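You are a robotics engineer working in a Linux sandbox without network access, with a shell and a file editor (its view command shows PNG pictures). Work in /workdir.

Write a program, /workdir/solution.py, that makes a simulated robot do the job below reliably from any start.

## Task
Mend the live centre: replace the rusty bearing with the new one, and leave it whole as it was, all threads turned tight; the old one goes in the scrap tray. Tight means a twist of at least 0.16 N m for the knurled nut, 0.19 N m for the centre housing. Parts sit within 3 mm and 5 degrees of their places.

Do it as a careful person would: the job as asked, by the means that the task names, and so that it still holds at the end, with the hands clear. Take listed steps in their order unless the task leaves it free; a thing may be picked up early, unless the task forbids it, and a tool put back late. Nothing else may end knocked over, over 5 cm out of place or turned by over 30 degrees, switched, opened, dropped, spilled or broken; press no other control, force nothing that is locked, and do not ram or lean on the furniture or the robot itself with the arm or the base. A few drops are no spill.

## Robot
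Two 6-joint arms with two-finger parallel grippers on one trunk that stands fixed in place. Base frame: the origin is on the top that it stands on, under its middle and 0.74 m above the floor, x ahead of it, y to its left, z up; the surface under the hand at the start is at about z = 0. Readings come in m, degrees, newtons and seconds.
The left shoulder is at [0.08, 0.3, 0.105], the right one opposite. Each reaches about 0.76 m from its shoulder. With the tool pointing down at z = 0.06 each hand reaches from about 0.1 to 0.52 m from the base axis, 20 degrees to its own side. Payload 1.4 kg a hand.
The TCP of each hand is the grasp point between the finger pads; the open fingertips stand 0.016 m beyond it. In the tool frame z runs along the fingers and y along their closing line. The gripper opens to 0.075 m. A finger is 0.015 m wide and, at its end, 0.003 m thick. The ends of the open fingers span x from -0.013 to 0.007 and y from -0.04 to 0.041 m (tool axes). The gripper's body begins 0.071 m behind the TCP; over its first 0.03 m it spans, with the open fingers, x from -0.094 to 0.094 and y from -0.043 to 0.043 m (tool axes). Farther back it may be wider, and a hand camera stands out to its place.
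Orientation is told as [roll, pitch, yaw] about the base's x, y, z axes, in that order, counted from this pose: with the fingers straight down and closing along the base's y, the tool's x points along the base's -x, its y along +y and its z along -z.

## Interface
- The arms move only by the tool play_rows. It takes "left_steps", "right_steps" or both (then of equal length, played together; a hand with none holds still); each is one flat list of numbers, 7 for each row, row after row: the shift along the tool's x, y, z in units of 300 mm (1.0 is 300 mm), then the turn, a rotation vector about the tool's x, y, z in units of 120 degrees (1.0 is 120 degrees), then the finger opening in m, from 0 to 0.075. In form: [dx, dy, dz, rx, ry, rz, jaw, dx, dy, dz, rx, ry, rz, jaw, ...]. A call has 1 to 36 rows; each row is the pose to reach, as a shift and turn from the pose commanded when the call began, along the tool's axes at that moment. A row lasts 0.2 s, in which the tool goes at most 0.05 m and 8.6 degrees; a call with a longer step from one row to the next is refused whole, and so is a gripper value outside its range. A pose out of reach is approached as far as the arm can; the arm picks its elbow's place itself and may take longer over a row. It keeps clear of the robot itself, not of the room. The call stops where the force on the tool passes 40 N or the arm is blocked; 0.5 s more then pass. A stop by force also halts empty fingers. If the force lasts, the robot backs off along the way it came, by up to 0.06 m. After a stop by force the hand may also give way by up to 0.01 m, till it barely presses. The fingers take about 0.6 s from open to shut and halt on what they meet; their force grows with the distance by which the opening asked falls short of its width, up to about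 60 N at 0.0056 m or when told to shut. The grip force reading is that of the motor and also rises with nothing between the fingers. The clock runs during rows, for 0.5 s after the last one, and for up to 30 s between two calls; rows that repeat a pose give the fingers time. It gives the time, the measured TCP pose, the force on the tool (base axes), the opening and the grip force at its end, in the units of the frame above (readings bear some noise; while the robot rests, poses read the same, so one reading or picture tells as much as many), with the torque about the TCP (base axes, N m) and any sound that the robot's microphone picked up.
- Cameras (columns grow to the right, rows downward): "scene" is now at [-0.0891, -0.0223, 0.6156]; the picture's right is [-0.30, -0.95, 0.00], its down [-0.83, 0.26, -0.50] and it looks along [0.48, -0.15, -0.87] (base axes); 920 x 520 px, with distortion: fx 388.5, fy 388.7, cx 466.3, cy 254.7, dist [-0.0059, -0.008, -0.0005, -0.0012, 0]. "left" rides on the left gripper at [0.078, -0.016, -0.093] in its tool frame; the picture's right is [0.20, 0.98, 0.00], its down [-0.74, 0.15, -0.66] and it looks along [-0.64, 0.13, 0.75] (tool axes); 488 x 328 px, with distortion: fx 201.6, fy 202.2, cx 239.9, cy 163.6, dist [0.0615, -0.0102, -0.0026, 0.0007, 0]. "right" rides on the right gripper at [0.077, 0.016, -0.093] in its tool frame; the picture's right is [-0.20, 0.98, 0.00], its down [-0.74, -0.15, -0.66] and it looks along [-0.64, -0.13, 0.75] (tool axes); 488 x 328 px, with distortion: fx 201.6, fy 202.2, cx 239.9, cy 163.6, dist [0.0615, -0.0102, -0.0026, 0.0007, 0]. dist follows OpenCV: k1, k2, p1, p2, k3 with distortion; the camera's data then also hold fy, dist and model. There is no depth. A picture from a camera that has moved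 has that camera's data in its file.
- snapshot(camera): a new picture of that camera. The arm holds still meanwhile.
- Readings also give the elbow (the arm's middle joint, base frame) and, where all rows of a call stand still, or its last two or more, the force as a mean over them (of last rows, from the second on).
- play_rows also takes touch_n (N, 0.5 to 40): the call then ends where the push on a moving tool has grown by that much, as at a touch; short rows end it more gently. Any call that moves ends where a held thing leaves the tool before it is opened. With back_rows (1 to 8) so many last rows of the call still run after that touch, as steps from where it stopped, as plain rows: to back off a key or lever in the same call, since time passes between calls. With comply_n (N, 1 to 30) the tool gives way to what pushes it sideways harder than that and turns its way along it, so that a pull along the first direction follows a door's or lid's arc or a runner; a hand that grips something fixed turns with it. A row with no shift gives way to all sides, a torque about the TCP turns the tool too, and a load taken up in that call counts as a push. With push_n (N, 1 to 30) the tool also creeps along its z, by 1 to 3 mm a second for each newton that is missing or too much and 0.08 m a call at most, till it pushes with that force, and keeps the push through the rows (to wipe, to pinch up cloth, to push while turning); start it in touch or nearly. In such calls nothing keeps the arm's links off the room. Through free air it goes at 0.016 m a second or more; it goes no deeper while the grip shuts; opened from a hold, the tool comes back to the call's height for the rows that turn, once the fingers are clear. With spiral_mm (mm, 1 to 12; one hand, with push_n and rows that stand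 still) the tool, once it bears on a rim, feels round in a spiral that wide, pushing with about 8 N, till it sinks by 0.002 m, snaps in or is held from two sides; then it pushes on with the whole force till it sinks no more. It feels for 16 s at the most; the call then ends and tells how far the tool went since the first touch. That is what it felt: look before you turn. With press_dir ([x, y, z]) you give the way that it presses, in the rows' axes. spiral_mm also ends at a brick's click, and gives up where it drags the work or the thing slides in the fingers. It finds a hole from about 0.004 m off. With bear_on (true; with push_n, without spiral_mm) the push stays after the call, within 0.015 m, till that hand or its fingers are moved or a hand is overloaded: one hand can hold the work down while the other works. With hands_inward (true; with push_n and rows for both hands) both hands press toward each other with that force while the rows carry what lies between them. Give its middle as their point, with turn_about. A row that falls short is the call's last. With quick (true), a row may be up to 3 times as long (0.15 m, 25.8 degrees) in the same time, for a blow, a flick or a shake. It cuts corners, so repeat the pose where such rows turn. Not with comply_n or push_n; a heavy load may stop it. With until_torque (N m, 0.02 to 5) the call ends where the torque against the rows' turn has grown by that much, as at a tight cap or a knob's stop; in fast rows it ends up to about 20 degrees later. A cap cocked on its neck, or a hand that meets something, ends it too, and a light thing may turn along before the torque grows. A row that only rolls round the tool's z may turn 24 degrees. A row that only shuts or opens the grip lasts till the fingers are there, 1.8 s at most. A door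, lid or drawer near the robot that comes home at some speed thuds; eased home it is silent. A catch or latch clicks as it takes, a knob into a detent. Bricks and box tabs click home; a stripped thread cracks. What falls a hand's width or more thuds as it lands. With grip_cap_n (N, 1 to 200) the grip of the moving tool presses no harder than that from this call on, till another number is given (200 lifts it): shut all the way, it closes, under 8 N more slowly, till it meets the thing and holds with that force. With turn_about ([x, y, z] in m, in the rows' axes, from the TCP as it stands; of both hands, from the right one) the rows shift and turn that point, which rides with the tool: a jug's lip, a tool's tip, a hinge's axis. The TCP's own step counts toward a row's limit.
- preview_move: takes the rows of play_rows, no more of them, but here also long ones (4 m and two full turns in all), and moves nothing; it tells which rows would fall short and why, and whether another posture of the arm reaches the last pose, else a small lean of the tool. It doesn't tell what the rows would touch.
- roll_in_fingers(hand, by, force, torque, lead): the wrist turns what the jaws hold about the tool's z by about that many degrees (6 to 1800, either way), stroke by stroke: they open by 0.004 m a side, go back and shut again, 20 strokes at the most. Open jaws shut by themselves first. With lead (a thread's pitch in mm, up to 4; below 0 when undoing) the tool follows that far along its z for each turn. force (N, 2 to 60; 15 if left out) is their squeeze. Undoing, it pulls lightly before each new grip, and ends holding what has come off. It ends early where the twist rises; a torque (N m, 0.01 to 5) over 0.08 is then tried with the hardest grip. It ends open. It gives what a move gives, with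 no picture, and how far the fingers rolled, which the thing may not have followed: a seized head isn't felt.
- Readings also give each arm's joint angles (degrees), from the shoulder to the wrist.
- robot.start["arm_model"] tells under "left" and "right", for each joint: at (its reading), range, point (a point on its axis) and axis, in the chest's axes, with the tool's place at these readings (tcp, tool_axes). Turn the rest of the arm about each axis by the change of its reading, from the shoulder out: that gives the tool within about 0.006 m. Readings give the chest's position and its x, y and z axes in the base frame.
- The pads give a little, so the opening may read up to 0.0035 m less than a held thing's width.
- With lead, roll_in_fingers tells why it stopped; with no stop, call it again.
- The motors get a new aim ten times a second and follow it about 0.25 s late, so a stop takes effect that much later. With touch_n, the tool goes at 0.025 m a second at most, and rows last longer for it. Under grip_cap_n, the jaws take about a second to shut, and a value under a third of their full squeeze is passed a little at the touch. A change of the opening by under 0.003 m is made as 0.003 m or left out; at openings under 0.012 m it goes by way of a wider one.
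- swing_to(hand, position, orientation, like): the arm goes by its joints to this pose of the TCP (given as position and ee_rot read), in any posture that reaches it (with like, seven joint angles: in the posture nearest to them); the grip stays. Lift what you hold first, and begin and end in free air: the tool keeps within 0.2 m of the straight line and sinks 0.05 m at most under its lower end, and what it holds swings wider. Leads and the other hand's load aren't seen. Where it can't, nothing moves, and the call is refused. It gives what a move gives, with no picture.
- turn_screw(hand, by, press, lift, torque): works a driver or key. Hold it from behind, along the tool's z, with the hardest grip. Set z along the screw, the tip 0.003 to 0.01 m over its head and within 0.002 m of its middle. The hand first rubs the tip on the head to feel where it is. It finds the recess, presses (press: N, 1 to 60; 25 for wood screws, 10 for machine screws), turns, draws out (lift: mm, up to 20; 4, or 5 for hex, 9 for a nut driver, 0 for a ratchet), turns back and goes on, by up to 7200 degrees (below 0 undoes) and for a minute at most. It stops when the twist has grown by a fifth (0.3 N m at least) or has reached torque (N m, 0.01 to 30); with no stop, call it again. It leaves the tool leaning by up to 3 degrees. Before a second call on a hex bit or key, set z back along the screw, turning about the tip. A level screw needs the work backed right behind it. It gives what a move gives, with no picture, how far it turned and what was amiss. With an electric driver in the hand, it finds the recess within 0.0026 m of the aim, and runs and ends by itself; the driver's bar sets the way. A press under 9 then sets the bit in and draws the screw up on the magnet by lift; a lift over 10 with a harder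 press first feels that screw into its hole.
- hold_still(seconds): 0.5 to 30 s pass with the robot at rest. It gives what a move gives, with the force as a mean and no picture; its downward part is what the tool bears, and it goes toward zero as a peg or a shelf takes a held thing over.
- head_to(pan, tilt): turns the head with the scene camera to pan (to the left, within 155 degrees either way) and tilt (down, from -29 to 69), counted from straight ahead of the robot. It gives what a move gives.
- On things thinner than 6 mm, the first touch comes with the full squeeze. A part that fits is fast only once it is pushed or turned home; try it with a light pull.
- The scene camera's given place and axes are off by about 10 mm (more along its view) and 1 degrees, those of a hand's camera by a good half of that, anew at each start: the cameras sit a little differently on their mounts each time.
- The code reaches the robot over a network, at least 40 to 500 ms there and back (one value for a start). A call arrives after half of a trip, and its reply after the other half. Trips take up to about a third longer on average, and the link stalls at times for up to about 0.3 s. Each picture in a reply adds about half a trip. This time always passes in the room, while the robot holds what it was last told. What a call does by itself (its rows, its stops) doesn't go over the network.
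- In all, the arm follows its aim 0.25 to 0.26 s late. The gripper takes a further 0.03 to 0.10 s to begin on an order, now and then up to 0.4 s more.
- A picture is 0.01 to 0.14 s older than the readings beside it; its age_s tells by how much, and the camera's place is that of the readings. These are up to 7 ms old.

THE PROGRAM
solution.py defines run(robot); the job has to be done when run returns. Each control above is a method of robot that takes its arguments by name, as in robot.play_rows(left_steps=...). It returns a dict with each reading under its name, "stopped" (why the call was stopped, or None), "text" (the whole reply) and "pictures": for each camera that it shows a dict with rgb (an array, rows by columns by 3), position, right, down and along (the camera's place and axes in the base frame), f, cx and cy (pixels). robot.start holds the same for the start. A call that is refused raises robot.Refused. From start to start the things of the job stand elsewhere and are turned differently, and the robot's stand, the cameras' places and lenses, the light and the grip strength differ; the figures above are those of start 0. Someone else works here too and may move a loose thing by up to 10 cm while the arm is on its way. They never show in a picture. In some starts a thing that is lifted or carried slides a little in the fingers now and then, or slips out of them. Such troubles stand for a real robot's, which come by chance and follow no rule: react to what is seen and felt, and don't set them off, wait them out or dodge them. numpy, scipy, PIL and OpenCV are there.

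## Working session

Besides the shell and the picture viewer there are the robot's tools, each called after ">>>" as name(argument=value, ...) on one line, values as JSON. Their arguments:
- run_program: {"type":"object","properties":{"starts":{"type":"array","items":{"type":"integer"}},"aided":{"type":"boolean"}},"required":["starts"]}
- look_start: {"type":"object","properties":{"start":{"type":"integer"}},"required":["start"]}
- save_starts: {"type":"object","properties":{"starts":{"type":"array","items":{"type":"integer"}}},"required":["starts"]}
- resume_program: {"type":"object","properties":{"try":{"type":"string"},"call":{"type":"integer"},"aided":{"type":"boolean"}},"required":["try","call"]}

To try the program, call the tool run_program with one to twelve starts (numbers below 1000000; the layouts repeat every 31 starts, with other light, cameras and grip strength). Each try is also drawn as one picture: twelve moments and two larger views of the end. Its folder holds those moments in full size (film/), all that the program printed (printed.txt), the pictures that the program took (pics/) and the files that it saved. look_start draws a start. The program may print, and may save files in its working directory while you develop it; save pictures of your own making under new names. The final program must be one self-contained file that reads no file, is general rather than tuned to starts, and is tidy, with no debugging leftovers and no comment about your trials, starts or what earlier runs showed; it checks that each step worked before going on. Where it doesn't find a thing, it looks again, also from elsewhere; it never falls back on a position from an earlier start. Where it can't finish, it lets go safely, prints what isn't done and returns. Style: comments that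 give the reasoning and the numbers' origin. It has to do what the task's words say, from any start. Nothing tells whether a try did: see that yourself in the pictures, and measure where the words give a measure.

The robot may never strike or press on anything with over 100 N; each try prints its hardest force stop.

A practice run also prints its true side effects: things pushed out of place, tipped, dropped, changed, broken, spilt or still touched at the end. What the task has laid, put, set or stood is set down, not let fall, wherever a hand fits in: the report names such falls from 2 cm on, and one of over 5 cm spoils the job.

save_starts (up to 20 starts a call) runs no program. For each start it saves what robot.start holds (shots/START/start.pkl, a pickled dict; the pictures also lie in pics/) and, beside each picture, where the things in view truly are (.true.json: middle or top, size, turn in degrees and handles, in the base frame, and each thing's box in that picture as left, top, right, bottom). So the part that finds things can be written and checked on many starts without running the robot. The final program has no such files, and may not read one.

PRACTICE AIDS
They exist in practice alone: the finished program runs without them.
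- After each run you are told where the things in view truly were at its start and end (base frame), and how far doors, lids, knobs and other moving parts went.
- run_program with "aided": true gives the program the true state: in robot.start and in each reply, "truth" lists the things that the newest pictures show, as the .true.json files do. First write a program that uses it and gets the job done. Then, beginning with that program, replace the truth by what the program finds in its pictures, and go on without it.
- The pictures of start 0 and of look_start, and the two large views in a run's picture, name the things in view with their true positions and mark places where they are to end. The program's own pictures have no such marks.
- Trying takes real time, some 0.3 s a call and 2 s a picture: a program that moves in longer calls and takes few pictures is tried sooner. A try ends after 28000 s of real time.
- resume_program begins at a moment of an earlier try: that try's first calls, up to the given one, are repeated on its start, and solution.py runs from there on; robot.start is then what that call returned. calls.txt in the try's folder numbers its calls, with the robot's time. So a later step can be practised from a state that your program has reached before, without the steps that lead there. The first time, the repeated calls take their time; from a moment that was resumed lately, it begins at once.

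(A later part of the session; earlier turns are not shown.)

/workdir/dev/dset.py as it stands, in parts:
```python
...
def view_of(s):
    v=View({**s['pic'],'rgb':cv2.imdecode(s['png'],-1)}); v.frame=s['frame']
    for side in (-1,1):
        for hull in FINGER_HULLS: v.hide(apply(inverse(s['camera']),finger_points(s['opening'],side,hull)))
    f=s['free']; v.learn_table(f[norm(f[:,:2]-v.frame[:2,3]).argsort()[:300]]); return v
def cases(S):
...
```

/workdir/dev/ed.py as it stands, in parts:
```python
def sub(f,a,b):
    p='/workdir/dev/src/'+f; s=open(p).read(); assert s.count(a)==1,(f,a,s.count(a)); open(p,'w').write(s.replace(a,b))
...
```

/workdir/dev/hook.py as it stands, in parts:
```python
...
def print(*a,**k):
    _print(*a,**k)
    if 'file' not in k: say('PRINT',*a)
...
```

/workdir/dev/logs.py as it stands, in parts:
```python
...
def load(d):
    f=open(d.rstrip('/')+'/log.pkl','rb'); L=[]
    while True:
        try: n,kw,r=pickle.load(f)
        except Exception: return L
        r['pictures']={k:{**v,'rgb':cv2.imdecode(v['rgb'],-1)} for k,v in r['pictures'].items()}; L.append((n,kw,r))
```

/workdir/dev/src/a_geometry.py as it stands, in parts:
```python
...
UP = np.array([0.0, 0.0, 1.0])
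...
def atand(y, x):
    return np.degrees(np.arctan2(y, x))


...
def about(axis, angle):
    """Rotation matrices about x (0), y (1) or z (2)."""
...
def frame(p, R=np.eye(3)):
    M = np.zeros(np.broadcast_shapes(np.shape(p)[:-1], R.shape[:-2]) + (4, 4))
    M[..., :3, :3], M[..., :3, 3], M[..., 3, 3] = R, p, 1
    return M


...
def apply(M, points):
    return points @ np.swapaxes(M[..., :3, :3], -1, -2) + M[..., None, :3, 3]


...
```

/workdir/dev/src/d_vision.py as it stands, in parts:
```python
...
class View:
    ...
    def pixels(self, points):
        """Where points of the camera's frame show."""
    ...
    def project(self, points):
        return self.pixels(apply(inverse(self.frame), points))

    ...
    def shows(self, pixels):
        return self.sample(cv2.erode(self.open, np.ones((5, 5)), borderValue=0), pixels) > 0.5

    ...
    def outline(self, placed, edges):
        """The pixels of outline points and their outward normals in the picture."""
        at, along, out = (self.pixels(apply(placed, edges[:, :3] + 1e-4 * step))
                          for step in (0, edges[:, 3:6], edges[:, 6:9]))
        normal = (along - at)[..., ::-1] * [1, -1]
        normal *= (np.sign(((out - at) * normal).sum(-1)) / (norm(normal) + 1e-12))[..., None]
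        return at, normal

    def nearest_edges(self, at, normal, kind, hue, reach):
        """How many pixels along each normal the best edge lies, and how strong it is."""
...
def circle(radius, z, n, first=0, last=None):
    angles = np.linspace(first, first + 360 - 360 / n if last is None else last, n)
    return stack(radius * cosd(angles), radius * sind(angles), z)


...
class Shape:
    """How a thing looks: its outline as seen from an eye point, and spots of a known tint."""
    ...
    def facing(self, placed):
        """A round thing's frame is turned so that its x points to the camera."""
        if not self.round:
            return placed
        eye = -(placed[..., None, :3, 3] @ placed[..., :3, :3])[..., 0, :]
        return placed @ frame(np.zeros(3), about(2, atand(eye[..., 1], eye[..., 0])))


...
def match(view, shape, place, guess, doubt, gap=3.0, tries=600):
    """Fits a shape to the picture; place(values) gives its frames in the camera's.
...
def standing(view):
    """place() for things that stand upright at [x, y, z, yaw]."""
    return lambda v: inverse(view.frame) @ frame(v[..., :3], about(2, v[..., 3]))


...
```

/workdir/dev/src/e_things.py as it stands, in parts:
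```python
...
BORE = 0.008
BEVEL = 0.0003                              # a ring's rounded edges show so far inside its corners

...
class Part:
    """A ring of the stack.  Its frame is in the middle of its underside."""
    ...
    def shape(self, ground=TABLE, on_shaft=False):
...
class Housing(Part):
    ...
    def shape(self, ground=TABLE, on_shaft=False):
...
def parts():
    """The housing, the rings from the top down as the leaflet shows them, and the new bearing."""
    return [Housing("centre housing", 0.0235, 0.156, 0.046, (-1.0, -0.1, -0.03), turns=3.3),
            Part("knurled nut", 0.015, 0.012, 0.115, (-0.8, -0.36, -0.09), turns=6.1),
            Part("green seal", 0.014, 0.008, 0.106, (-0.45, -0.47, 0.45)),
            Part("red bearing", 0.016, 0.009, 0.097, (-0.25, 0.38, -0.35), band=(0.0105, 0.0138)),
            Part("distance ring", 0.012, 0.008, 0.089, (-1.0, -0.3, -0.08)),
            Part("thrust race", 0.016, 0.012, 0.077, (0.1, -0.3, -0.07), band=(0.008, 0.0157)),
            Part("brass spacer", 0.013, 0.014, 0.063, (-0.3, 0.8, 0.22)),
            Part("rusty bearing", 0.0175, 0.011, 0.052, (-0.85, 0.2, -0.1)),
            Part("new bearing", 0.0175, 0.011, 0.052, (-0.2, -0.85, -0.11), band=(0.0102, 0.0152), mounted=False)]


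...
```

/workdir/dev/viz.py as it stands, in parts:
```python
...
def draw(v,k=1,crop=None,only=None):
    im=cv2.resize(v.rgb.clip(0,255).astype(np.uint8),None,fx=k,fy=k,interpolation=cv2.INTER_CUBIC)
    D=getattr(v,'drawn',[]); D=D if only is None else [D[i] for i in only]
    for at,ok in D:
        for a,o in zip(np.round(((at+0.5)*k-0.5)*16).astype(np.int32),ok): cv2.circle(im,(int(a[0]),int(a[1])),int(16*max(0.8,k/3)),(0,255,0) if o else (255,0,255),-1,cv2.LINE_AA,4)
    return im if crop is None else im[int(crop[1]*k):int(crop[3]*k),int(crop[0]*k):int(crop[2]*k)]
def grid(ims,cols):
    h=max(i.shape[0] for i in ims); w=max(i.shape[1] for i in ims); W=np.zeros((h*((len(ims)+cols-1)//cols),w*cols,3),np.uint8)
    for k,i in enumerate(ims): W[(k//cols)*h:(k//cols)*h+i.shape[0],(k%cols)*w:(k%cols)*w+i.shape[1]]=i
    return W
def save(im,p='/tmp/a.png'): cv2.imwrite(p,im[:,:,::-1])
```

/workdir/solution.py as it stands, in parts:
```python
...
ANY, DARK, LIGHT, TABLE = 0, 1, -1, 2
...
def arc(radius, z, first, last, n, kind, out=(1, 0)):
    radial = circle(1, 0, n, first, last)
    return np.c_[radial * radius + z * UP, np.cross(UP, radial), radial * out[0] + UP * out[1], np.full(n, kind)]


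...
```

```bash
cd /workdir; cat dev/hook.py dev/build.py dev/ed.py dev/dry.py dev/mkset.py dev/dset.py /tmp/w/r2.py; ls runs | tail -40; nproc; free -g
```

```text
# ---- development harness
import pickle as _pk, time as _time, traceback as _tb, copy as _copy
np.set_printoptions(precision=2,suppress=True,linewidth=220)
_OUT=[None]; _LAST={'clock':0,'n':0,'truth':None,'pic':0}
def say(*a):
    if _OUT[0] is None: _OUT[0]=open('out.txt','w')
    print(*a,file=_OUT[0],flush=True)
_print=print
def print(*a,**k):
    _print(*a,**k)
    if 'file' not in k: say('PRINT',*a)
def _pack(r):
    r=dict(r); r['pictures']={k:{**v,'rgb':cv2.imencode('.png',v['rgb'])[1]} for k,v in (r.get('pictures') or {}).items()}; return r
def _unpack(r):
    r=dict(r); r['pictures']={k:{**v,'rgb':cv2.imdecode(v['rgb'],-1)} for k,v in r['pictures'].items()}; return r
def truth(name):
    for t in _LAST['truth'] or []:
        if name in t['name']: return t
_VIEWS=[]
def keep_view(v,name):
    flush_views(); _VIEWS.append((v,f"v{_LAST['n']:03d}_{name}.jpg"))
def flush_views():
    import os,sys; sys.path.insert(0,'/workdir/dev'); import viz
    os.makedirs('views',exist_ok=True)
    while _VIEWS:
        v,n=_VIEWS.pop(); viz.save(viz.draw(v,2),'views/'+n)
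def tint_of(view,shape,placed):
    px=view.pixels(apply(shape.facing(placed),shape.spots)); ok=view.shows(px)
    return 'tint '+str(np.median(view.sample(view.layers,px)[ok],0)[:3]) if ok.any() else ''
def check_held(arm):
    key={'knurled nut':'nut','green seal':'seal','red bearing':'red','distance ring':'distance','thrust race':'thrust','brass spacer':'brass'}.get(arm.held.name,arm.held.name); t=truth(key)
    if t:
        M=arm.tool@arm.grasp; c=M[:3,3]+M[:3,2]*arm.held.height/2; say('  held est-true mm',(c-t['centre'])*1000,'tilt est',round(np.degrees(np.arccos(M[2,2])),1),'true',t['tilt'])
class Logged:
    def __init__(s,robot,write=True):
        s.robot=robot; s.start=robot.start; s.Refused=robot.Refused; s.f=open('log.pkl','wb') if write else None; s.keep('start',{},robot.start); s.seen={}
    def keep(s,name,kw,r):
        if s.f: _pk.dump((name,kw,_pack(r)),s.f); s.f.flush()
        if r.get('truth'): _LAST['truth']=r['truth']
    def __getattr__(s,name):
        def call(**kw):
            try: r=getattr(s.robot,name)(**kw)
            except s.Refused as e:
                say('   REFUSED',name,str(e)[:300])
                if s.f: _pk.dump((name,kw,{'refused':str(e),'pictures':{}}),s.f)
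                raise
            s.keep(name,kw,r); _LAST['n']+=1; _LAST['clock']=r.get('clock',_LAST['clock'])
            extra=[l for l in r['text'].split('\n') if l and not l.startswith(('left_','right_','clock','chest','head pan','truth','right joints allow','left joints allow','stops so far'))]
            side='left' if 'left_steps' in kw or kw.get('hand')=='left' else 'right'
            if name=='snapshot': say(f"    #{_LAST['n']} snapshot {kw['camera']}")
            elif side+'_position' in r: say(f"    #{_LAST['n']} t={r['clock']} {name[:5]} {side[0]} n={len(kw.get(side+'_steps',[]))//7} p={(np.array(r[side+'_position'])*1000).round(1).tolist()} e={r[side+'_ee_rot']} F={r[side+'_contact_force']} Tz={r[side+'_ft_torque'][2]} o={r[side+'_opening']} g={r[side+'_grip_force']}",extra or '')
            for t in r.get('truth') or []:
                if 'centre' in t:
                    v=(t['centre'],t.get('tilt')); o=s.seen.get(t['name'])
                    if o is None or np.abs(np.subtract(o[0],v[0])).max()>0.0011 or abs((o[1] or 0)-(v[1] or 0))>1:
                        s.seen[t['name']]=v; say(f"        T {t['name']} {t['centre']} tilt {t.get('tilt')} z {t.get('foot_top_z')}")
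            return r
        return call
_run=run
def run(robot):
    t=_time.time(); c=_time.process_time()
    try: _run(Logged(robot))
    except Exception: say(_tb.format_exc()); raise
    finally: flush_views(); say('END sim',_LAST['clock'],'calls',_LAST['n'],'real',round(_time.time()-t),'cpu',round(_time.process_time()-c))
"""build.py final | dev [extra.py]: joins dev/src/*.py into solution.py"""
import sys,glob,re
mode=sys.argv[1]; out=''
for f in sorted(glob.glob('/workdir/dev/src/[a-z]_*.py')):
    s=open(f).read(); s=re.sub(r'^from [a-z]_\w+ import \*\n','',s,flags=re.M)
    if mode=='final': s=re.sub(r'^.*#DEV\n','',s,flags=re.M)
    out+=s
if mode!='final':
    for f in sys.argv[2:]: out+='\n\n'+open(f).read()
    out+='\n\n'+open('/workdir/dev/hook.py').read()
open('/workdir/solution.py','w').write(out); compile(out,'solution.py','exec'); print(len(out.splitlines()),'lines')
def sub(f,a,b):
    p='/workdir/dev/src/'+f; s=open(p).read(); assert s.count(a)==1,(f,a,s.count(a)); open(p,'w').write(s.replace(a,b))
def between(f,a,b,new):
    p='/workdir/dev/src/'+f; s=open(p).read(); assert s.count(a)==1,(f,a,s.count(a)); i=s.index(a); j=s.index(b,i) if b else len(s); open(p,'w').write(s[:i]+new+s[j:])
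"""Kinematic dry run of the whole job: python3 dev/dry.py [-v] starts..."""
import sys,glob,pickle,json,time,builtins,traceback; sys.path[:0]=['/workdir/dev','/workdir/dev/src']
from logs import load
V='-v' in sys.argv; 
builtins.say=(lambda *a:print(*a)) if V else (lambda *a:None); builtins.keep_view=lambda *a:None; builtins.tint_of=lambda *a:''; builtins.check_held=lambda a:None
import g_job,b_arm
from g_job import *
np.set_printoptions(precision=3,suppress=True,linewidth=200)
class Robot:
    class Refused(Exception): pass
    def __init__(s,k):
        d=sorted(glob.glob(f'/workdir/runs/017_start{k}')+glob.glob(f'/workdir/runs/019_start{k}')+glob.glob(f'/workdir/runs/020_start{k}')+glob.glob(f'/workdir/runs/02[3-9]_start{k}'))
        for x in d[::-1]:
            L=load(x); P=[l[2] for l in L if l[0]=='snapshot' and 'scene' in l[2]['pictures']]
            if P: break
        s.start=L[0][2]; s.pic=P[0]; s.k=k
    def head_to(s,**k): pass
    def snapshot(s,**k): return s.pic
class FV:
    layers=np.ones((2,2,4))
    def project(s,p): return p
    def sample(s,im,p): return np.ones(len(p))
J=[None]; S={}
def follow(arm,poses,jaw=None,rest=0,load=None,**o):
    job=J[0]; poses=np.array(poses); q=arm.joints(poses); n=len(q)
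    dense=np.vstack([np.linspace(a,b,5)[1:] for a,b in zip([arm.q,*q],q)])
    near=[p for p in job.parts if p.spot is not None and norm(poses[:,:2]-p.spot[:2]).min()<0.01]
    w=near+(['shaft'] if norm(poses[:,:2]-job.fixture[:2]).max()<0.04 else [])+(['tray'] if job.tray is not None and norm(poses[:,:2]-job.tray[:2]).max()<0.03 else [])
    bl=job.blocks(arm,w); c,r=body(arm,dense); D=distances(c,bl)-r[:,None]; k=np.unravel_index(D.argmin(),D.shape)
    sc=self_clearance(arm,dense).min(); lim=np.minimum(dense-arm.chain.limits[0],arm.chain.limits[1]-dense).min(0)
    who=[f.name for f in traceback.extract_stack() if f.filename.endswith(('g_job.py','f_bench.py'))][2:] or ['stow']
    S['rows']+=n+rest+4; S['calls']+=1
    if D.min()<0.006 or sc<0.001 or lim.min()<1.5: S['warn'].append(f"{S['step']} {'/'.join(who)} room {D.min()*1000:.0f} (start {D[0].min()*1000:.0f}) ball {k[1]} block {k[2]} self {sc*1000:.0f} lim j{lim.argmin()+1} {lim.min():.1f}")
    if job.housing.spot is not None and job.housing not in w: S['hous']=min(S['hous'],(distances(c,job.housing.blocks(job.housing.spot))-r[:,None]).min())
    arm.q=q[-1]; arm.aim=arm.q; arm.way=np.zeros(6); arm.miss=np.zeros(6)
    if jaw is not None: arm.jaw=float(np.ravel(jaw)[-1])
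    if load is not None: arm.load=load
    return True
Arm.follow=follow; Arm.has=lambda s,p:s.jaw==0
def touch(s,pose,beyond=0): s.line(pose,step=0.008,rest=1); return 0.0
Arm.touch_down=touch
class Dry(Job):
    def look(s,arm): S['looks']+=1; return FV()
    def sight_fixture(s,arm): arm.doubt=np.eye(6)*.1; return s.look(arm)
    def sight_held(s,*a): return True
    def sight_mounted(s,part,view,z): return z
    def sight_loose(s,arm,part): s.look(arm); return True
    def spy_tray(s,view): return True if isinstance(view,FV) else Job.spy_tray(s,view)
    def map_table(s):
        Job.map_table(s)
        if s.robot.k==0: s.tray=np.array([0.15,-0.49,0,92])
    def start_thread(s,*a): return True
    def stroke(s,part,first,last,*a):
        s.arm.twist=0.4 if last<first and part.turned+(last-first)/360<0 else 0.05
        return Job.stroke(s,part,first,last,*a)
    def swing(s,part):
        r=Job.swing(s,part); S['swing'][part.name[:3]]=tuple(map(int,r)); return r
    def carry(s,part,put):
        S['step']=f'{part.name}:{put.__name__}'; return Job.carry(s,part,put)
    def recover(s): raise RuntimeError('recover')
    def set_down(s,arm,part,spot,*a):
        S['spots'].append((part.name[:3],arm.side[0],*(spot[:2]*1000).round().astype(int).tolist())); Job.set_down(s,arm,part,spot,*a)
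if __name__=='__main__':
  for k in [int(a) for a in sys.argv[1:] if a!='-v'] or range(31):
    S.update(rows=0,calls=0,looks=0,warn=[],step='',swing={},hous=9,spots=[]); t=time.time()
    job=J[0]=Dry(Robot(k)); g_job.print=(lambda *a: print('   ',*a) if 'is tight' not in a[0] else None)
    try: job.mend(); res='ok'
    except Exception as e: res=f"FAIL {S['step']} {e} "+' '.join(f'{f.name}:{f.lineno}' for f in traceback.extract_tb((e.__context__ or e).__traceback__))
    print(k,job.arm and job.arm.side,res,f"t~{S['rows']*0.2:.0f} calls {S['calls']} looks {S['looks']} cpu {time.time()-t:.0f} swing {S['swing']} hous {S['hous']*1000:.0f} {[x for x in S['spots'] if x[0] in('cen','new','rus')]}")
    if V: print(S['spots'])
    for w in S['warn'][:(99 if V else 4)]: print('      ',w)
"""Replays the filter over logged runs; saves hand views with truth: mkset.py out.pkl dirs..."""
import sys,builtins,pickle,re; sys.path[:0]=['/workdir/dev','/workdir/dev/src']
from logs import load
builtins.say=lambda *a:None; builtins.keep_view=lambda *a:None; builtins.tint_of=lambda *a:''; builtins.check_held=lambda a:None
from g_job import *
np.set_printoptions(precision=1,suppress=True,linewidth=200)
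OUT=[]
for d in sys.argv[2:]:
    L=load(d); s=int(d.split('start')[1].rstrip('/'))
    class R: start=L[0][2]
    b=Bench(R)
    for a in b.arms: b.find_camera(a,R.start['pictures'][a.side],a.opening)
    m=re.findall(r'fixture \[.*?\] \[(.*?)\] \n',open(d+'/out.txt').read())[1]; b.fixture=np.array(eval(m))*[1,1,0,1]; fx=b.fixture[:3]
    b.free=np.vstack([fx+circle(r,0,60) for r in (0.1,0.13,0.17,0.22,0.3)]); b.free=b.free[(b.free[:,0]>0.03)&(b.free[:,0]<0.3)]
    errs=[]; n=0; seen={}
    for k,(name,kw,r) in enumerate(L[1:],1):
        if 'refused' in r: continue
        if name=='snapshot' and kw['camera']!='scene':
            arm=b.arms[kw['camera']=='right']
            class RR:
                def snapshot(camera): return r
            b.robot=RR; v=b.look(arm); at=norm(arm.pose[:2]-fx[:2])<0.03 or not arm.calibrated
            if at:
                try: v=b.sight_fixture(arm)
                except Trouble: print('  not seen',k)
            T={t['name']:t for t in r.get('truth') or [] if 'centre' in t}
            if arm.squeeze>10:
                for t in T.values():
                    if norm(np.array(t['centre'])-arm.pose[:3])<0.03: errs.append(apply(inverse(arm.tool),np.array([t['centre']]))[0]*1000)
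            if n<(60 if s not in (1,3) else 36): OUT.append(dict(run=d,k=k,side=arm.side,png=cv2.imencode('.png',r['pictures'][arm.side]['rgb'])[1],pic={a:c for a,c in r['pictures'][arm.side].items() if a!='rgb'},frame=v.frame,tool=arm.tool,camera=arm.camera,opening=arm.opening,squeeze=arm.squeeze,truth=T,fixture=b.fixture,at=at,free=b.free))
            n+=1
        elif 'left_position' in r:
            for a in b.arms: a.read(r)
    print(d,n,arm.steady*([1]*6+[1e3]*3+[1,1]),'held in tool: y',np.array(errs)[:,1],'x',np.array(errs)[:,0])
pickle.dump(OUT,open(sys.argv[1],'wb'))
import sys,builtins,pickle; sys.path[:0]=['/workdir/dev','/workdir/dev/src']
builtins.say=lambda *a:None; builtins.keep_view=lambda *a:None; builtins.tint_of=lambda *a:''; builtins.check_held=lambda a:None
from g_job import *
import viz
np.set_printoptions(precision=2,suppress=True,linewidth=200)
NAMES={'knurled nut':'knurled nut','green seal':'green seal','red bearing':'red bearing','black distance ring':'distance ring','thrust race':'thrust race','brass sleeve':'brass spacer','rusty bearing':'rusty bearing','new bearing':'new bearing','centre housing':'centre housing'}
PARTS={p.name:p for p in parts()}
def view_of(s):
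    v=View({**s['pic'],'rgb':cv2.imdecode(s['png'],-1)}); v.frame=s['frame']
    for side in (-1,1):
        for hull in FINGER_HULLS: v.hide(apply(inverse(s['camera']),finger_points(s['opening'],side,hull)))
    f=s['free']; v.learn_table(f[norm(f[:,:2]-v.frame[:2,3]).argsort()[:300]]); return v
def cases(S):
    for s in S:
        top=max([t['centre'][2] for t in s['truth'].values() if norm(np.array(t['centre'][:2])-s['fixture'][:2])<0.004 and not(s['squeeze']>10 and norm(np.array(t['centre'])-s['tool'][:3,3])<0.06)] or [0])
        for n,t in s['truth'].items():
            if n not in NAMES: continue
            c=np.array(t['centre']); p=PARTS[NAMES[n]]; foot=c-p.height/2*UP; d=norm(c-s['tool'][:3,3])
            if s['squeeze']>10 and d<(0.06 if 'housing' in n else 0.03): kind='held'
            elif norm(c[:2]-s['fixture'][:2])<0.004: kind='mounted' if c[2]==top and ('housing' in n or 'centre housing' not in s['truth'] or norm(np.array(s['truth']['centre housing']['centre'][:2])-c[:2])>0.01) else None
            else: kind='loose' if foot[2]<0.003 else None
            if kind: yield s,p,foot,kind,d
import sys; sys.path.insert(0,'/workdir/dev')
from dset import *
import collections
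S=pickle.load(open(sys.argv[1],'rb')); R=collections.defaultdict(list); cnt=collections.Counter(); last=None; bad=[]
for s,p,foot,kind,d in cases(S):
    if p.name=='centre housing' or (kind=='loose' and (d>0.11 or cnt[p.name,s['run']]>=4)): continue
    if last is not s: v=view_of(s); last=s
    if not v.shows(v.project(foot+circle(p.radius,p.height,8))).all() and kind=='loose': continue
    cnt[p.name,s['run']]+=kind=='loose'; v.drawn=[]
    sh=p.shape(TABLE if kind=='loose' else ANY,kind=='mounted'); e=v.frame[:3,3]-foot; Rz=about(2,atand(e[1],e[0]))
    # free depth: tells the size bias
    m=match(v,sh,standing(v),[*foot,0],[.004,.004,.004,1] if kind!='mounted' else [.002,.002,.003,1],gap=2.5,tries=1000)
    px=v.project(m.values[:3]+sh.spots@Rz.T); tint=np.median(v.sample(v.layers,px),0)[:3]
    R[p.name,kind].append(np.r_[(m.values[:3]-foot)@Rz*1000,m.outline,m.contrast,m.colour,tint])
    if m.merit<0.55: c=v.project(foot[None])[0]; bad.append(cv2.putText(np.ascontiguousarray(viz.draw(v,2,crop=(max(c[0]-45,0),max(c[1]-45,0),c[0]+45,c[1]+45))),f'{kind[0]} o{m.outline:.2f} c{m.contrast:.2f} t{m.colour:.2f}',(2,12),0,.4,(255,255,0)))
for k in sorted(R):
    a=np.array(R[k]); print(f'{k[0]:14s}{k[1]:8s}',len(a),'err',np.median(a[:,:3],0).round(1),'sd',a[:,:3].std(0).round(1),'q med',np.median(a[:,3:6],0),'min',a[:,3:6].min(0),'tint',a[:,6:].min(0),a[:,6:].max(0))
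if bad: viz.save(viz.grid(bad[:42],7))
print(len(bad))
017_start9
018_start1
018_start2
019_start12
019_start13
019_start14
019_start15
019_start16
019_start17
019_start18
019_start19
019_start20
019_start21
020_start22
020_start23
020_start24
020_start25
020_start26
020_start27
020_start28
020_start29
020_start30
021_start24
022_start24
023_start18
023_start2
024_start0
024_start1
024_start12
024_start14
024_start17
024_start19
024_start22
024_start27
024_start3
024_start30
024_start5
024_start9
025_start1
025_start22
2
               total        used        free      shared  buff/cache   available
Mem:               3           0           3           0           0           3
Swap:              0           0           0
```

```bash
cd /workdir; cat dev/viz.py; python3 - <<'E'
import sys; sys.path.insert(0,'dev')
from ed import *
sub('e_things.py','BEVEL = 0.0003 ','BEVEL = 0.00015')
sub('e_things.py','Part("knurled nut", 0.015,','Part("knurled nut", 0.0147,')
sub('e_things.py','band=(0.0105, 0.0138)','band=(0.0103, 0.01355)')
sub('e_things.py','band=(0.0102, 0.0152)','band=(0.0100, 0.01495)')
E
grep -n BEVEL dev/src/e_things.py | head -2
```

```text
import cv2, numpy as np
def draw(v,k=1,crop=None,only=None):
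    im=cv2.resize(v.rgb.clip(0,255).astype(np.uint8),None,fx=k,fy=k,interpolation=cv2.INTER_CUBIC)
    D=getattr(v,'drawn',[]); D=D if only is None else [D[i] for i in only]
    for at,ok in D:
        for a,o in zip(np.round(((at+0.5)*k-0.5)*16).astype(np.int32),ok): cv2.circle(im,(int(a[0]),int(a[1])),int(16*max(0.8,k/3)),(0,255,0) if o else (255,0,255),-1,cv2.LINE_AA,4)
    return im if crop is None else im[int(crop[1]*k):int(crop[3]*k),int(crop[0]*k):int(crop[2]*k)]
def grid(ims,cols):
    h=max(i.shape[0] for i in ims); w=max(i.shape[1] for i in ims); W=np.zeros((h*((len(ims)+cols-1)//cols),w*cols,3),np.uint8)
    for k,i in enumerate(ims): W[(k//cols)*h:(k//cols)*h+i.shape[0],(k%cols)*w:(k%cols)*w+i.shape[1]]=i
    return W
def save(im,p='/tmp/a.png'): cv2.imwrite(p,im[:,:,::-1])
15:BEVEL = 0.00015                             # a ring's rounded edges show so far inside its corners
51:            edges = [arc(r - BEVEL, BEVEL, -80, 80, 14, ground), arc(r - BEVEL, h - BEVEL, -80, 80, 8, ANY),
```

```bash
cd /workdir; cat > /tmp/w/show.py <<'E'
import sys; sys.path.insert(0,'/workdir/dev')
from dset import *
import collections
S=pickle.load(open(sys.argv[1],'rb')); want=sys.argv[2].split(','); kinds=sys.argv[3].split(','); N=int(sys.argv[4]); ims=collections.defaultdict(list); done=set()
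for s,p,foot,kind,d in cases(S):
    if not any(w in p.name for w in want) or kind not in kinds or (p.name,kind,s['run']) in done or len(ims[p.name,kind])>=N: continue
    if kind=='loose' and d>0.16: continue
    v=view_of(s); v.drawn=[]
    if kind=='loose' and not v.shows(v.project(foot+circle(p.radius,p.height,8))).all(): continue
    done.add((p.name,kind,s['run']))
    sh=p.shape(TABLE if kind=='loose' else ANY,kind=='mounted')
    m=match(v,sh,standing(v),[*foot,0],[.004,.004,.002,1] if kind!='mounted' else [.002,.002,.003,1],gap=2.5,tries=1000)
    c=v.project(foot[None]+p.height/2*UP)[0].astype(int); c=np.clip(c,38,[488-38,328-38])
    im=np.ascontiguousarray(viz.draw(v,3,crop=(c[0]-38,c[1]-38,c[0]+38,c[1]+38)))
    ims[p.name,kind].append(cv2.putText(im,f'{kind[0]} o{m.outline:.2f} c{m.contrast:.2f} t{m.colour:.2f}',(2,12),0,.45,(255,255,0)))
out=[]
for k in sorted(ims): out+=ims[k]+[np.zeros((228,228,3),np.uint8)]*(N-len(ims[k]))
viz.save(viz.grid(out,N))
E
python3 /tmp/w/show.py /tmp/w/set1.pkl thrust,distance held,loose,mounted 6
```

```text
(no output)
```

View /tmp/a.png

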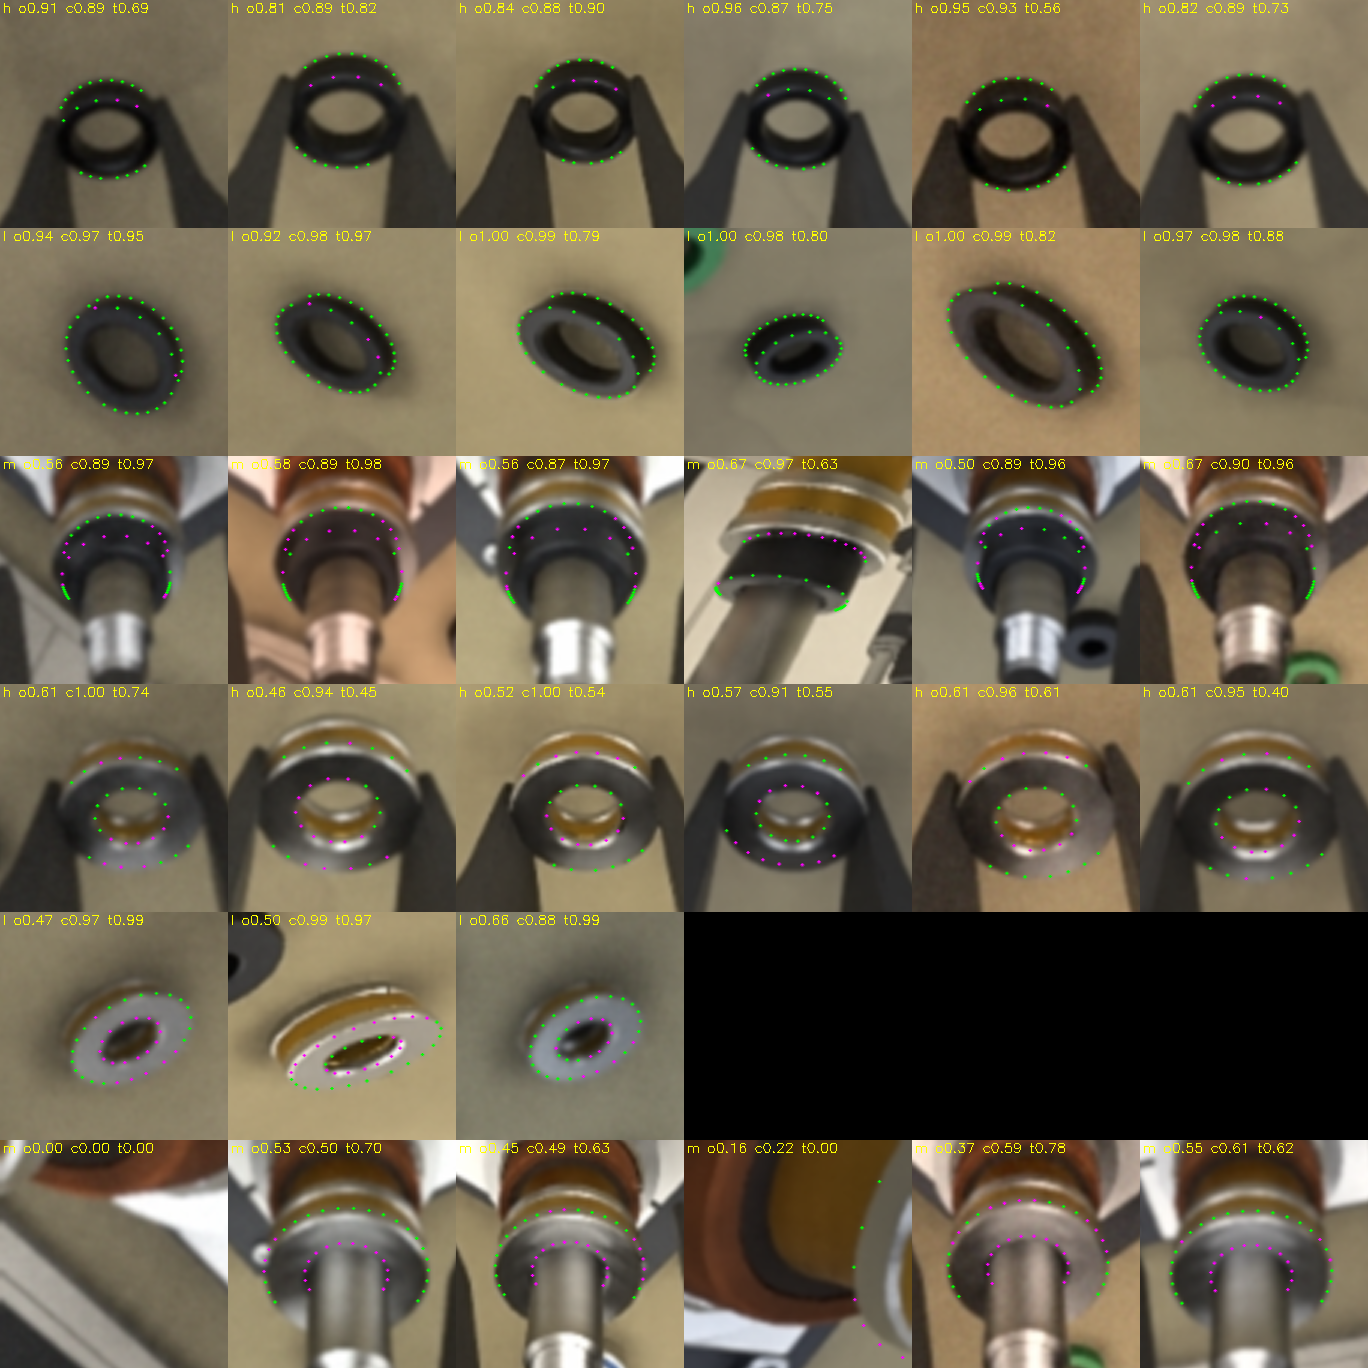

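```bash
cd /workdir; cat > /tmp/w/thr.py <<'E'
import sys; sys.path.insert(0,'/workdir/dev')
from dset import *
S=pickle.load(open('/tmp/w/set1.pkl','rb')); C=[]
for s,p,foot,kind,d in cases(S):
    if 'thrust' not in p.name or kind=='mounted' or (kind=='loose' and d>0.16): continue
    v=view_of(s)
    if kind=='loose' and not v.shows(v.project(foot+circle(p.radius,p.height,8))).all(): continue
    C.append((v,foot,kind))
print(len(C))
h=0.012
def arcs(P): return [arc(P[0],h,95,265,14,HUE),arc(0.0157,P[1],-70,70,12,HUE,(0,-1)),arc(P[2],h,-75,75,7,HUE,(-1,0)),arc(0.0079,P[3],110,250,5,HUE,(0,-1))]
P=np.array([0.0158,0.009,0.008,0.009]); 
for it in range(4):
    A=arcs(P); E=np.vstack(A); idx=np.repeat(range(4),[len(a) for a in A]); sh=Shape(lambda e:E,circle(0.012,h,12),(0.1,-0.3,-0.07),(0.7,0.3,0.15),round=True); res=[];err=[]
    for v,foot,kind in C:
        v.drawn=[]; m=match(v,sh,standing(v),[*foot,0],[.004,.004,.0005,1],gap=2.5,tries=600)
        pl=sh.facing(standing(v)(m.values)); at,n=v.outline(pl,E); shift,st=v.nearest_edges(at,n,E[:,9],sh.hue,2.5)
        g=((v.pixels(apply(pl,E[:,:3]+0.001*E[:,6:9]))-at)*n).sum(1); ok=(st>0)&v.shows(at)
        res.append([np.median((shift/g)[ok&(idx==k)]) if (ok&(idx==k)).any() else np.nan for k in range(4)])
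        e=v.frame[:3,3]-foot; err.append([*(m.values[:3]-foot)@about(2,atand(e[1],e[0]))*1000,m.outline,m.contrast,m.colour,kind=='held'])
    r=np.nanmedian(res,0); err=np.array(err); print(P*1000,'res',r,np.nanstd(res,0),'\n  held',np.median(err[err[:,-1]==1],0),'loose',np.median(err[err[:,-1]==0],0))
    P+=r*[0,-.001,-.001,-.001]
ims=[]
for v,foot,kind in C[:24]:
    c=np.clip(v.project(foot[None]+.006*UP)[0].astype(int),38,[450,290]); ims.append(viz.draw(v,3,crop=(c[0]-38,c[1]-38,c[0]+38,c[1]+38)))
viz.save(viz.grid(ims,6))
E
python3 /tmp/w/thr.py
```

```text
21
[15.8  9.   8.   9. ] res [-0.02 -0.07 -0.31 -0.53] [0.11 0.25 0.54 0.38] 
  held [-0.7  -0.19  0.16  0.87  0.92  0.44  1.  ] loose [-2.58 -0.11 -0.01  0.87  0.98  0.98  0.  ]
[15.8   9.07  8.31  9.53] res [ 0.01 -0.06  0.06 -0.03] [0.11 0.24 0.56 0.39] 
  held [-0.74 -0.19  0.07  0.97  0.94  0.44  1.  ] loose [-2.51 -0.1  -0.02  0.84  0.97  0.98  0.  ]
[15.8   9.13  8.26  9.55] res [ 0.02 -0.05  0.03 -0.04] [0.12 0.25 0.55 0.38] 
  held [-0.69 -0.19  0.12  0.96  0.94  0.44  1.  ] loose [-2.42 -0.1   0.04  0.84  0.97  0.98  0.  ]
[15.8   9.18  8.23  9.59] res [ 0.05 -0.07  0.    0.  ] [0.12 0.27 0.54 0.39] 
  held [-0.65 -0.19  0.14  0.97  0.94  0.44  1.  ] loose [-2.39 -0.11  0.03  0.82  0.97  0.98  0.  ]
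```

View /tmp/a.png

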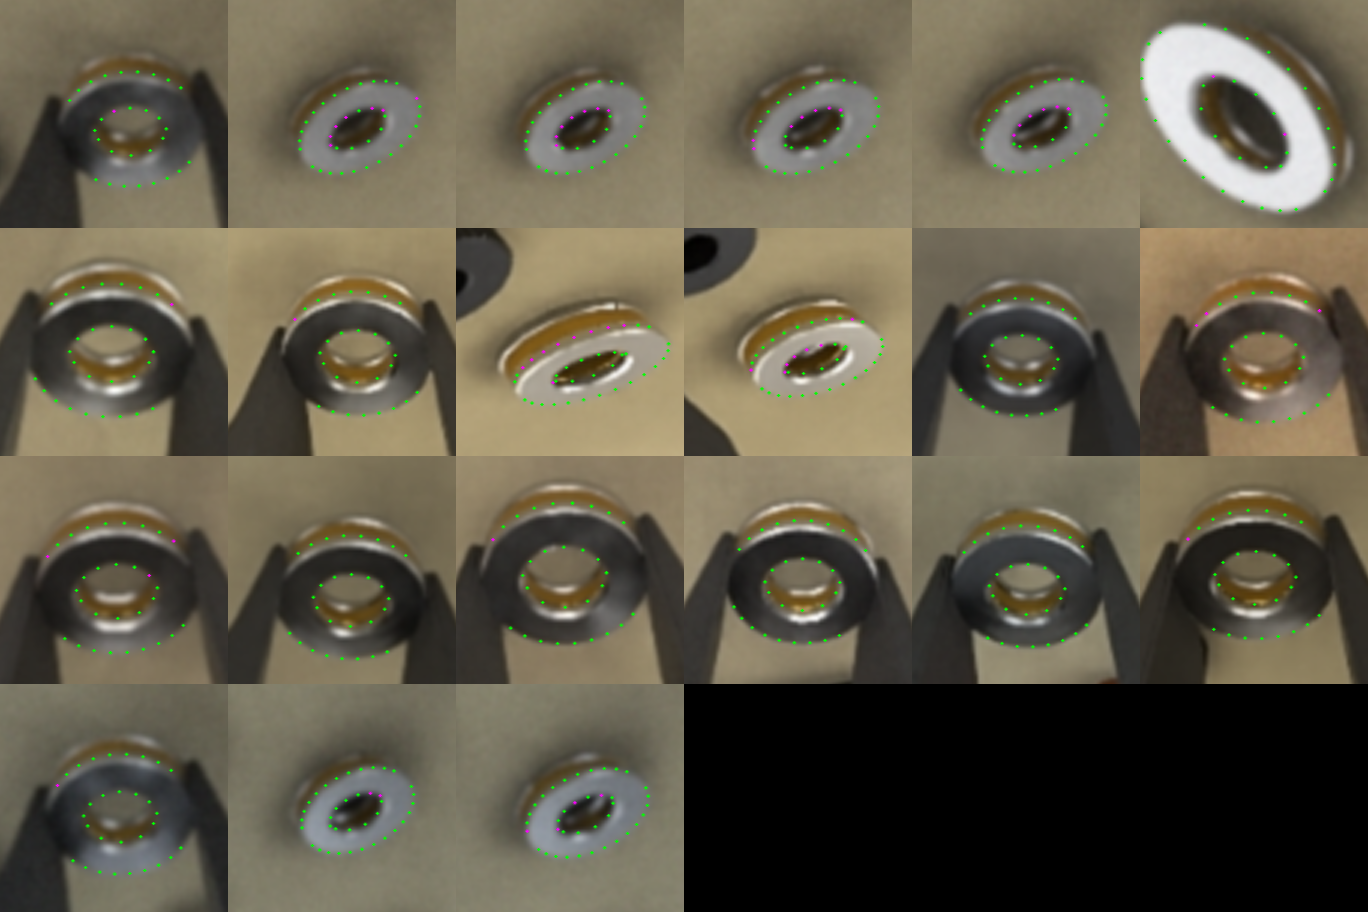

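```bash
cd /workdir; grep -h "^    #" runs/02[345]_*/out.txt | grep -o "\[['\"].*" | sed -E 's/[0-9.]+/N/g' | cut -c1-260 | sort | uniq -c | sort -rn | head -20; grep -n -B3 -A3 "left the" runs/024_start*/out.txt | cut -c1-330 | head -40
```

```text
     34 ["right hand out of reach, approached as far as the arm can: row N (row N: the arm would meet the robot's body; short by N m and N degrees)"]
     18 ['stopped in row N (right hand): the force on the tool passed its limit at N N (the readings are from after the stop); the commanded pose is now the measured one']
      3 ['stopped in row N (right hand): the held thing left the tool; the commanded pose is now the measured one']
      1 ['stopped in row N (left hand): the held thing left the tool; the commanded pose is now the measured one']
      1 ['right hand out of reach, approached as far as the arm can: row N (row N: joint N at its end (N is at the shoulder); short by N m and N degrees)']
runs/024_start12/out.txt-31-  fixture [1.00: o1.00 c1.00 t0.87] [0.9635, -1.3197, 0.1854, -0.4203, -1.8774, -1.122] shift [ 0.86 -2.87 -4.98  0.25 -0.45]
runs/024_start12/out.txt-32-  mounted centre housing [0.88: o0.88 c0.84 t0.67] [0.1898, -0.1609, 0.0488, -0.0] tint [-1.16 -0.08 -0.02]
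runs/024_start12/out.txt-33-  swing (np.int64(134), np.int64(-75), np.int64(75), 8)
runs/024_start12/out.txt:34:    #12 t=20.4 play_ r n=16 p=[194.2, -169.3, 154.1] e=[-1.2, -6.0, 39.4] F=[0.6, -0.2, 3.4] Tz=0.01 o=0.0346 g=0.7 ['stopped in row 1 (right hand): the held thing left the tool; the commanded pose is now the measured one']
runs/024_start12/out.txt-35-  stroke turned 0.40 twist 0.01 lag [0. 0. 0. 0. 0. 0.]
runs/024_start12/out.txt-36-PRINT Centre housing: the fingers lost it in turning; trying again.
runs/024_start12/out.txt-37-    #13 t=21.9 play_ r n=3 p=[194.0, -168.8, 154.4] e=[-1.5, -6.1, 39.4] F=[-0.2, -0.8, 0.1] Tz=0.07 o=0.0547 g=0.1 
--
runs/024_start14/out.txt-31-  fixture [1.00: o1.00 c1.00 t0.78] [2.0045, -0.2031, 0.2654, 1.8815, -0.2983, -2.0389] shift [ 0.48 -0.67 -3.29 -0.18  0.05]
runs/024_start14/out.txt-32-  mounted centre housing [0.72: o0.72 c0.78 t0.79] [0.1911, 0.0906, 0.0475, 0.0] tint [-0.95 -0.1  -0.02]
runs/024_start14/out.txt-33-  swing (np.int64(245), np.int64(-120), np.int64(125), 0)
runs/024_start14/out.txt:34:    #12 t=20.1 play_ l n=22 p=[188.6, 79.6, 155.7] e=[1.4, -0.3, -106.3] F=[0.3, 0.9, -0.1] Tz=-0.03 o=0.0381 g=0.1 ['stopped in row 4 (left hand): the held thing left the tool; the commanded pose is now the measured one']
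runs/024_start14/out.txt-35-  stroke turned 0.67 twist 0.03 lag [0. 0. 0. 0. 0. 0.]
runs/024_start14/out.txt-36-PRINT Centre housing: the fingers lost it in turning; trying again.
runs/024_start14/out.txt-37-    #13 t=21.4 play_ l n=3 p=[189.6, 80.4, 155.6] e=[1.2, -0.3, -106.2] F=[-1.8, 2.4, -2.1] Tz=0.03 o=0.0554 g=0.0 
--
runs/024_start17/out.txt-31-  fixture [1.00: o1.00 c0.99 t0.85] [-2.9597, 0.7067, 0.1237, 2.9074, 0.1339, 0.5668] shift [-0.83 -4.19 -2.93  0.15 -1.28]
runs/024_start17/out.txt-32-  mounted centre housing [0.59: o0.59 c0.70 t0.75] [0.1403, -0.1608, 0.0467, -0.0] tint [-0.95 -0.05 -0.03]
runs/024_start17/out.txt-33-  swing (np.int64(160), np.int64(-80), np.int64(80), 0)
runs/024_start17/out.txt:34:    #12 t=24.4 play_ r n=17 p=[139.0, -150.1, 158.8] e=[2.5, -2.3, 14.7] F=[0.8, 1.9, 0.8] Tz=0.01 o=0.0379 g=0.0 ['stopped in row 4 (right hand): the held thing left the tool; the commanded pose is now the measured one']
runs/024_start17/out.txt-35-  stroke turned 0.43 twist 0.01 lag [0. 0. 0. 0. 0. 0.]
runs/024_start17/out.txt-36-PRINT Centre housing: the fingers lost it in turning; trying again.
runs/024_start17/out.txt-37-    #13 t=26.0 play_ r n=3 p=[139.2, -149.9, 157.8] e=[2.1, -2.1, 14.2] F=[-0.5, -0.9, -1.0] Tz=0.04 o=0.0545 g=0.1 
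```

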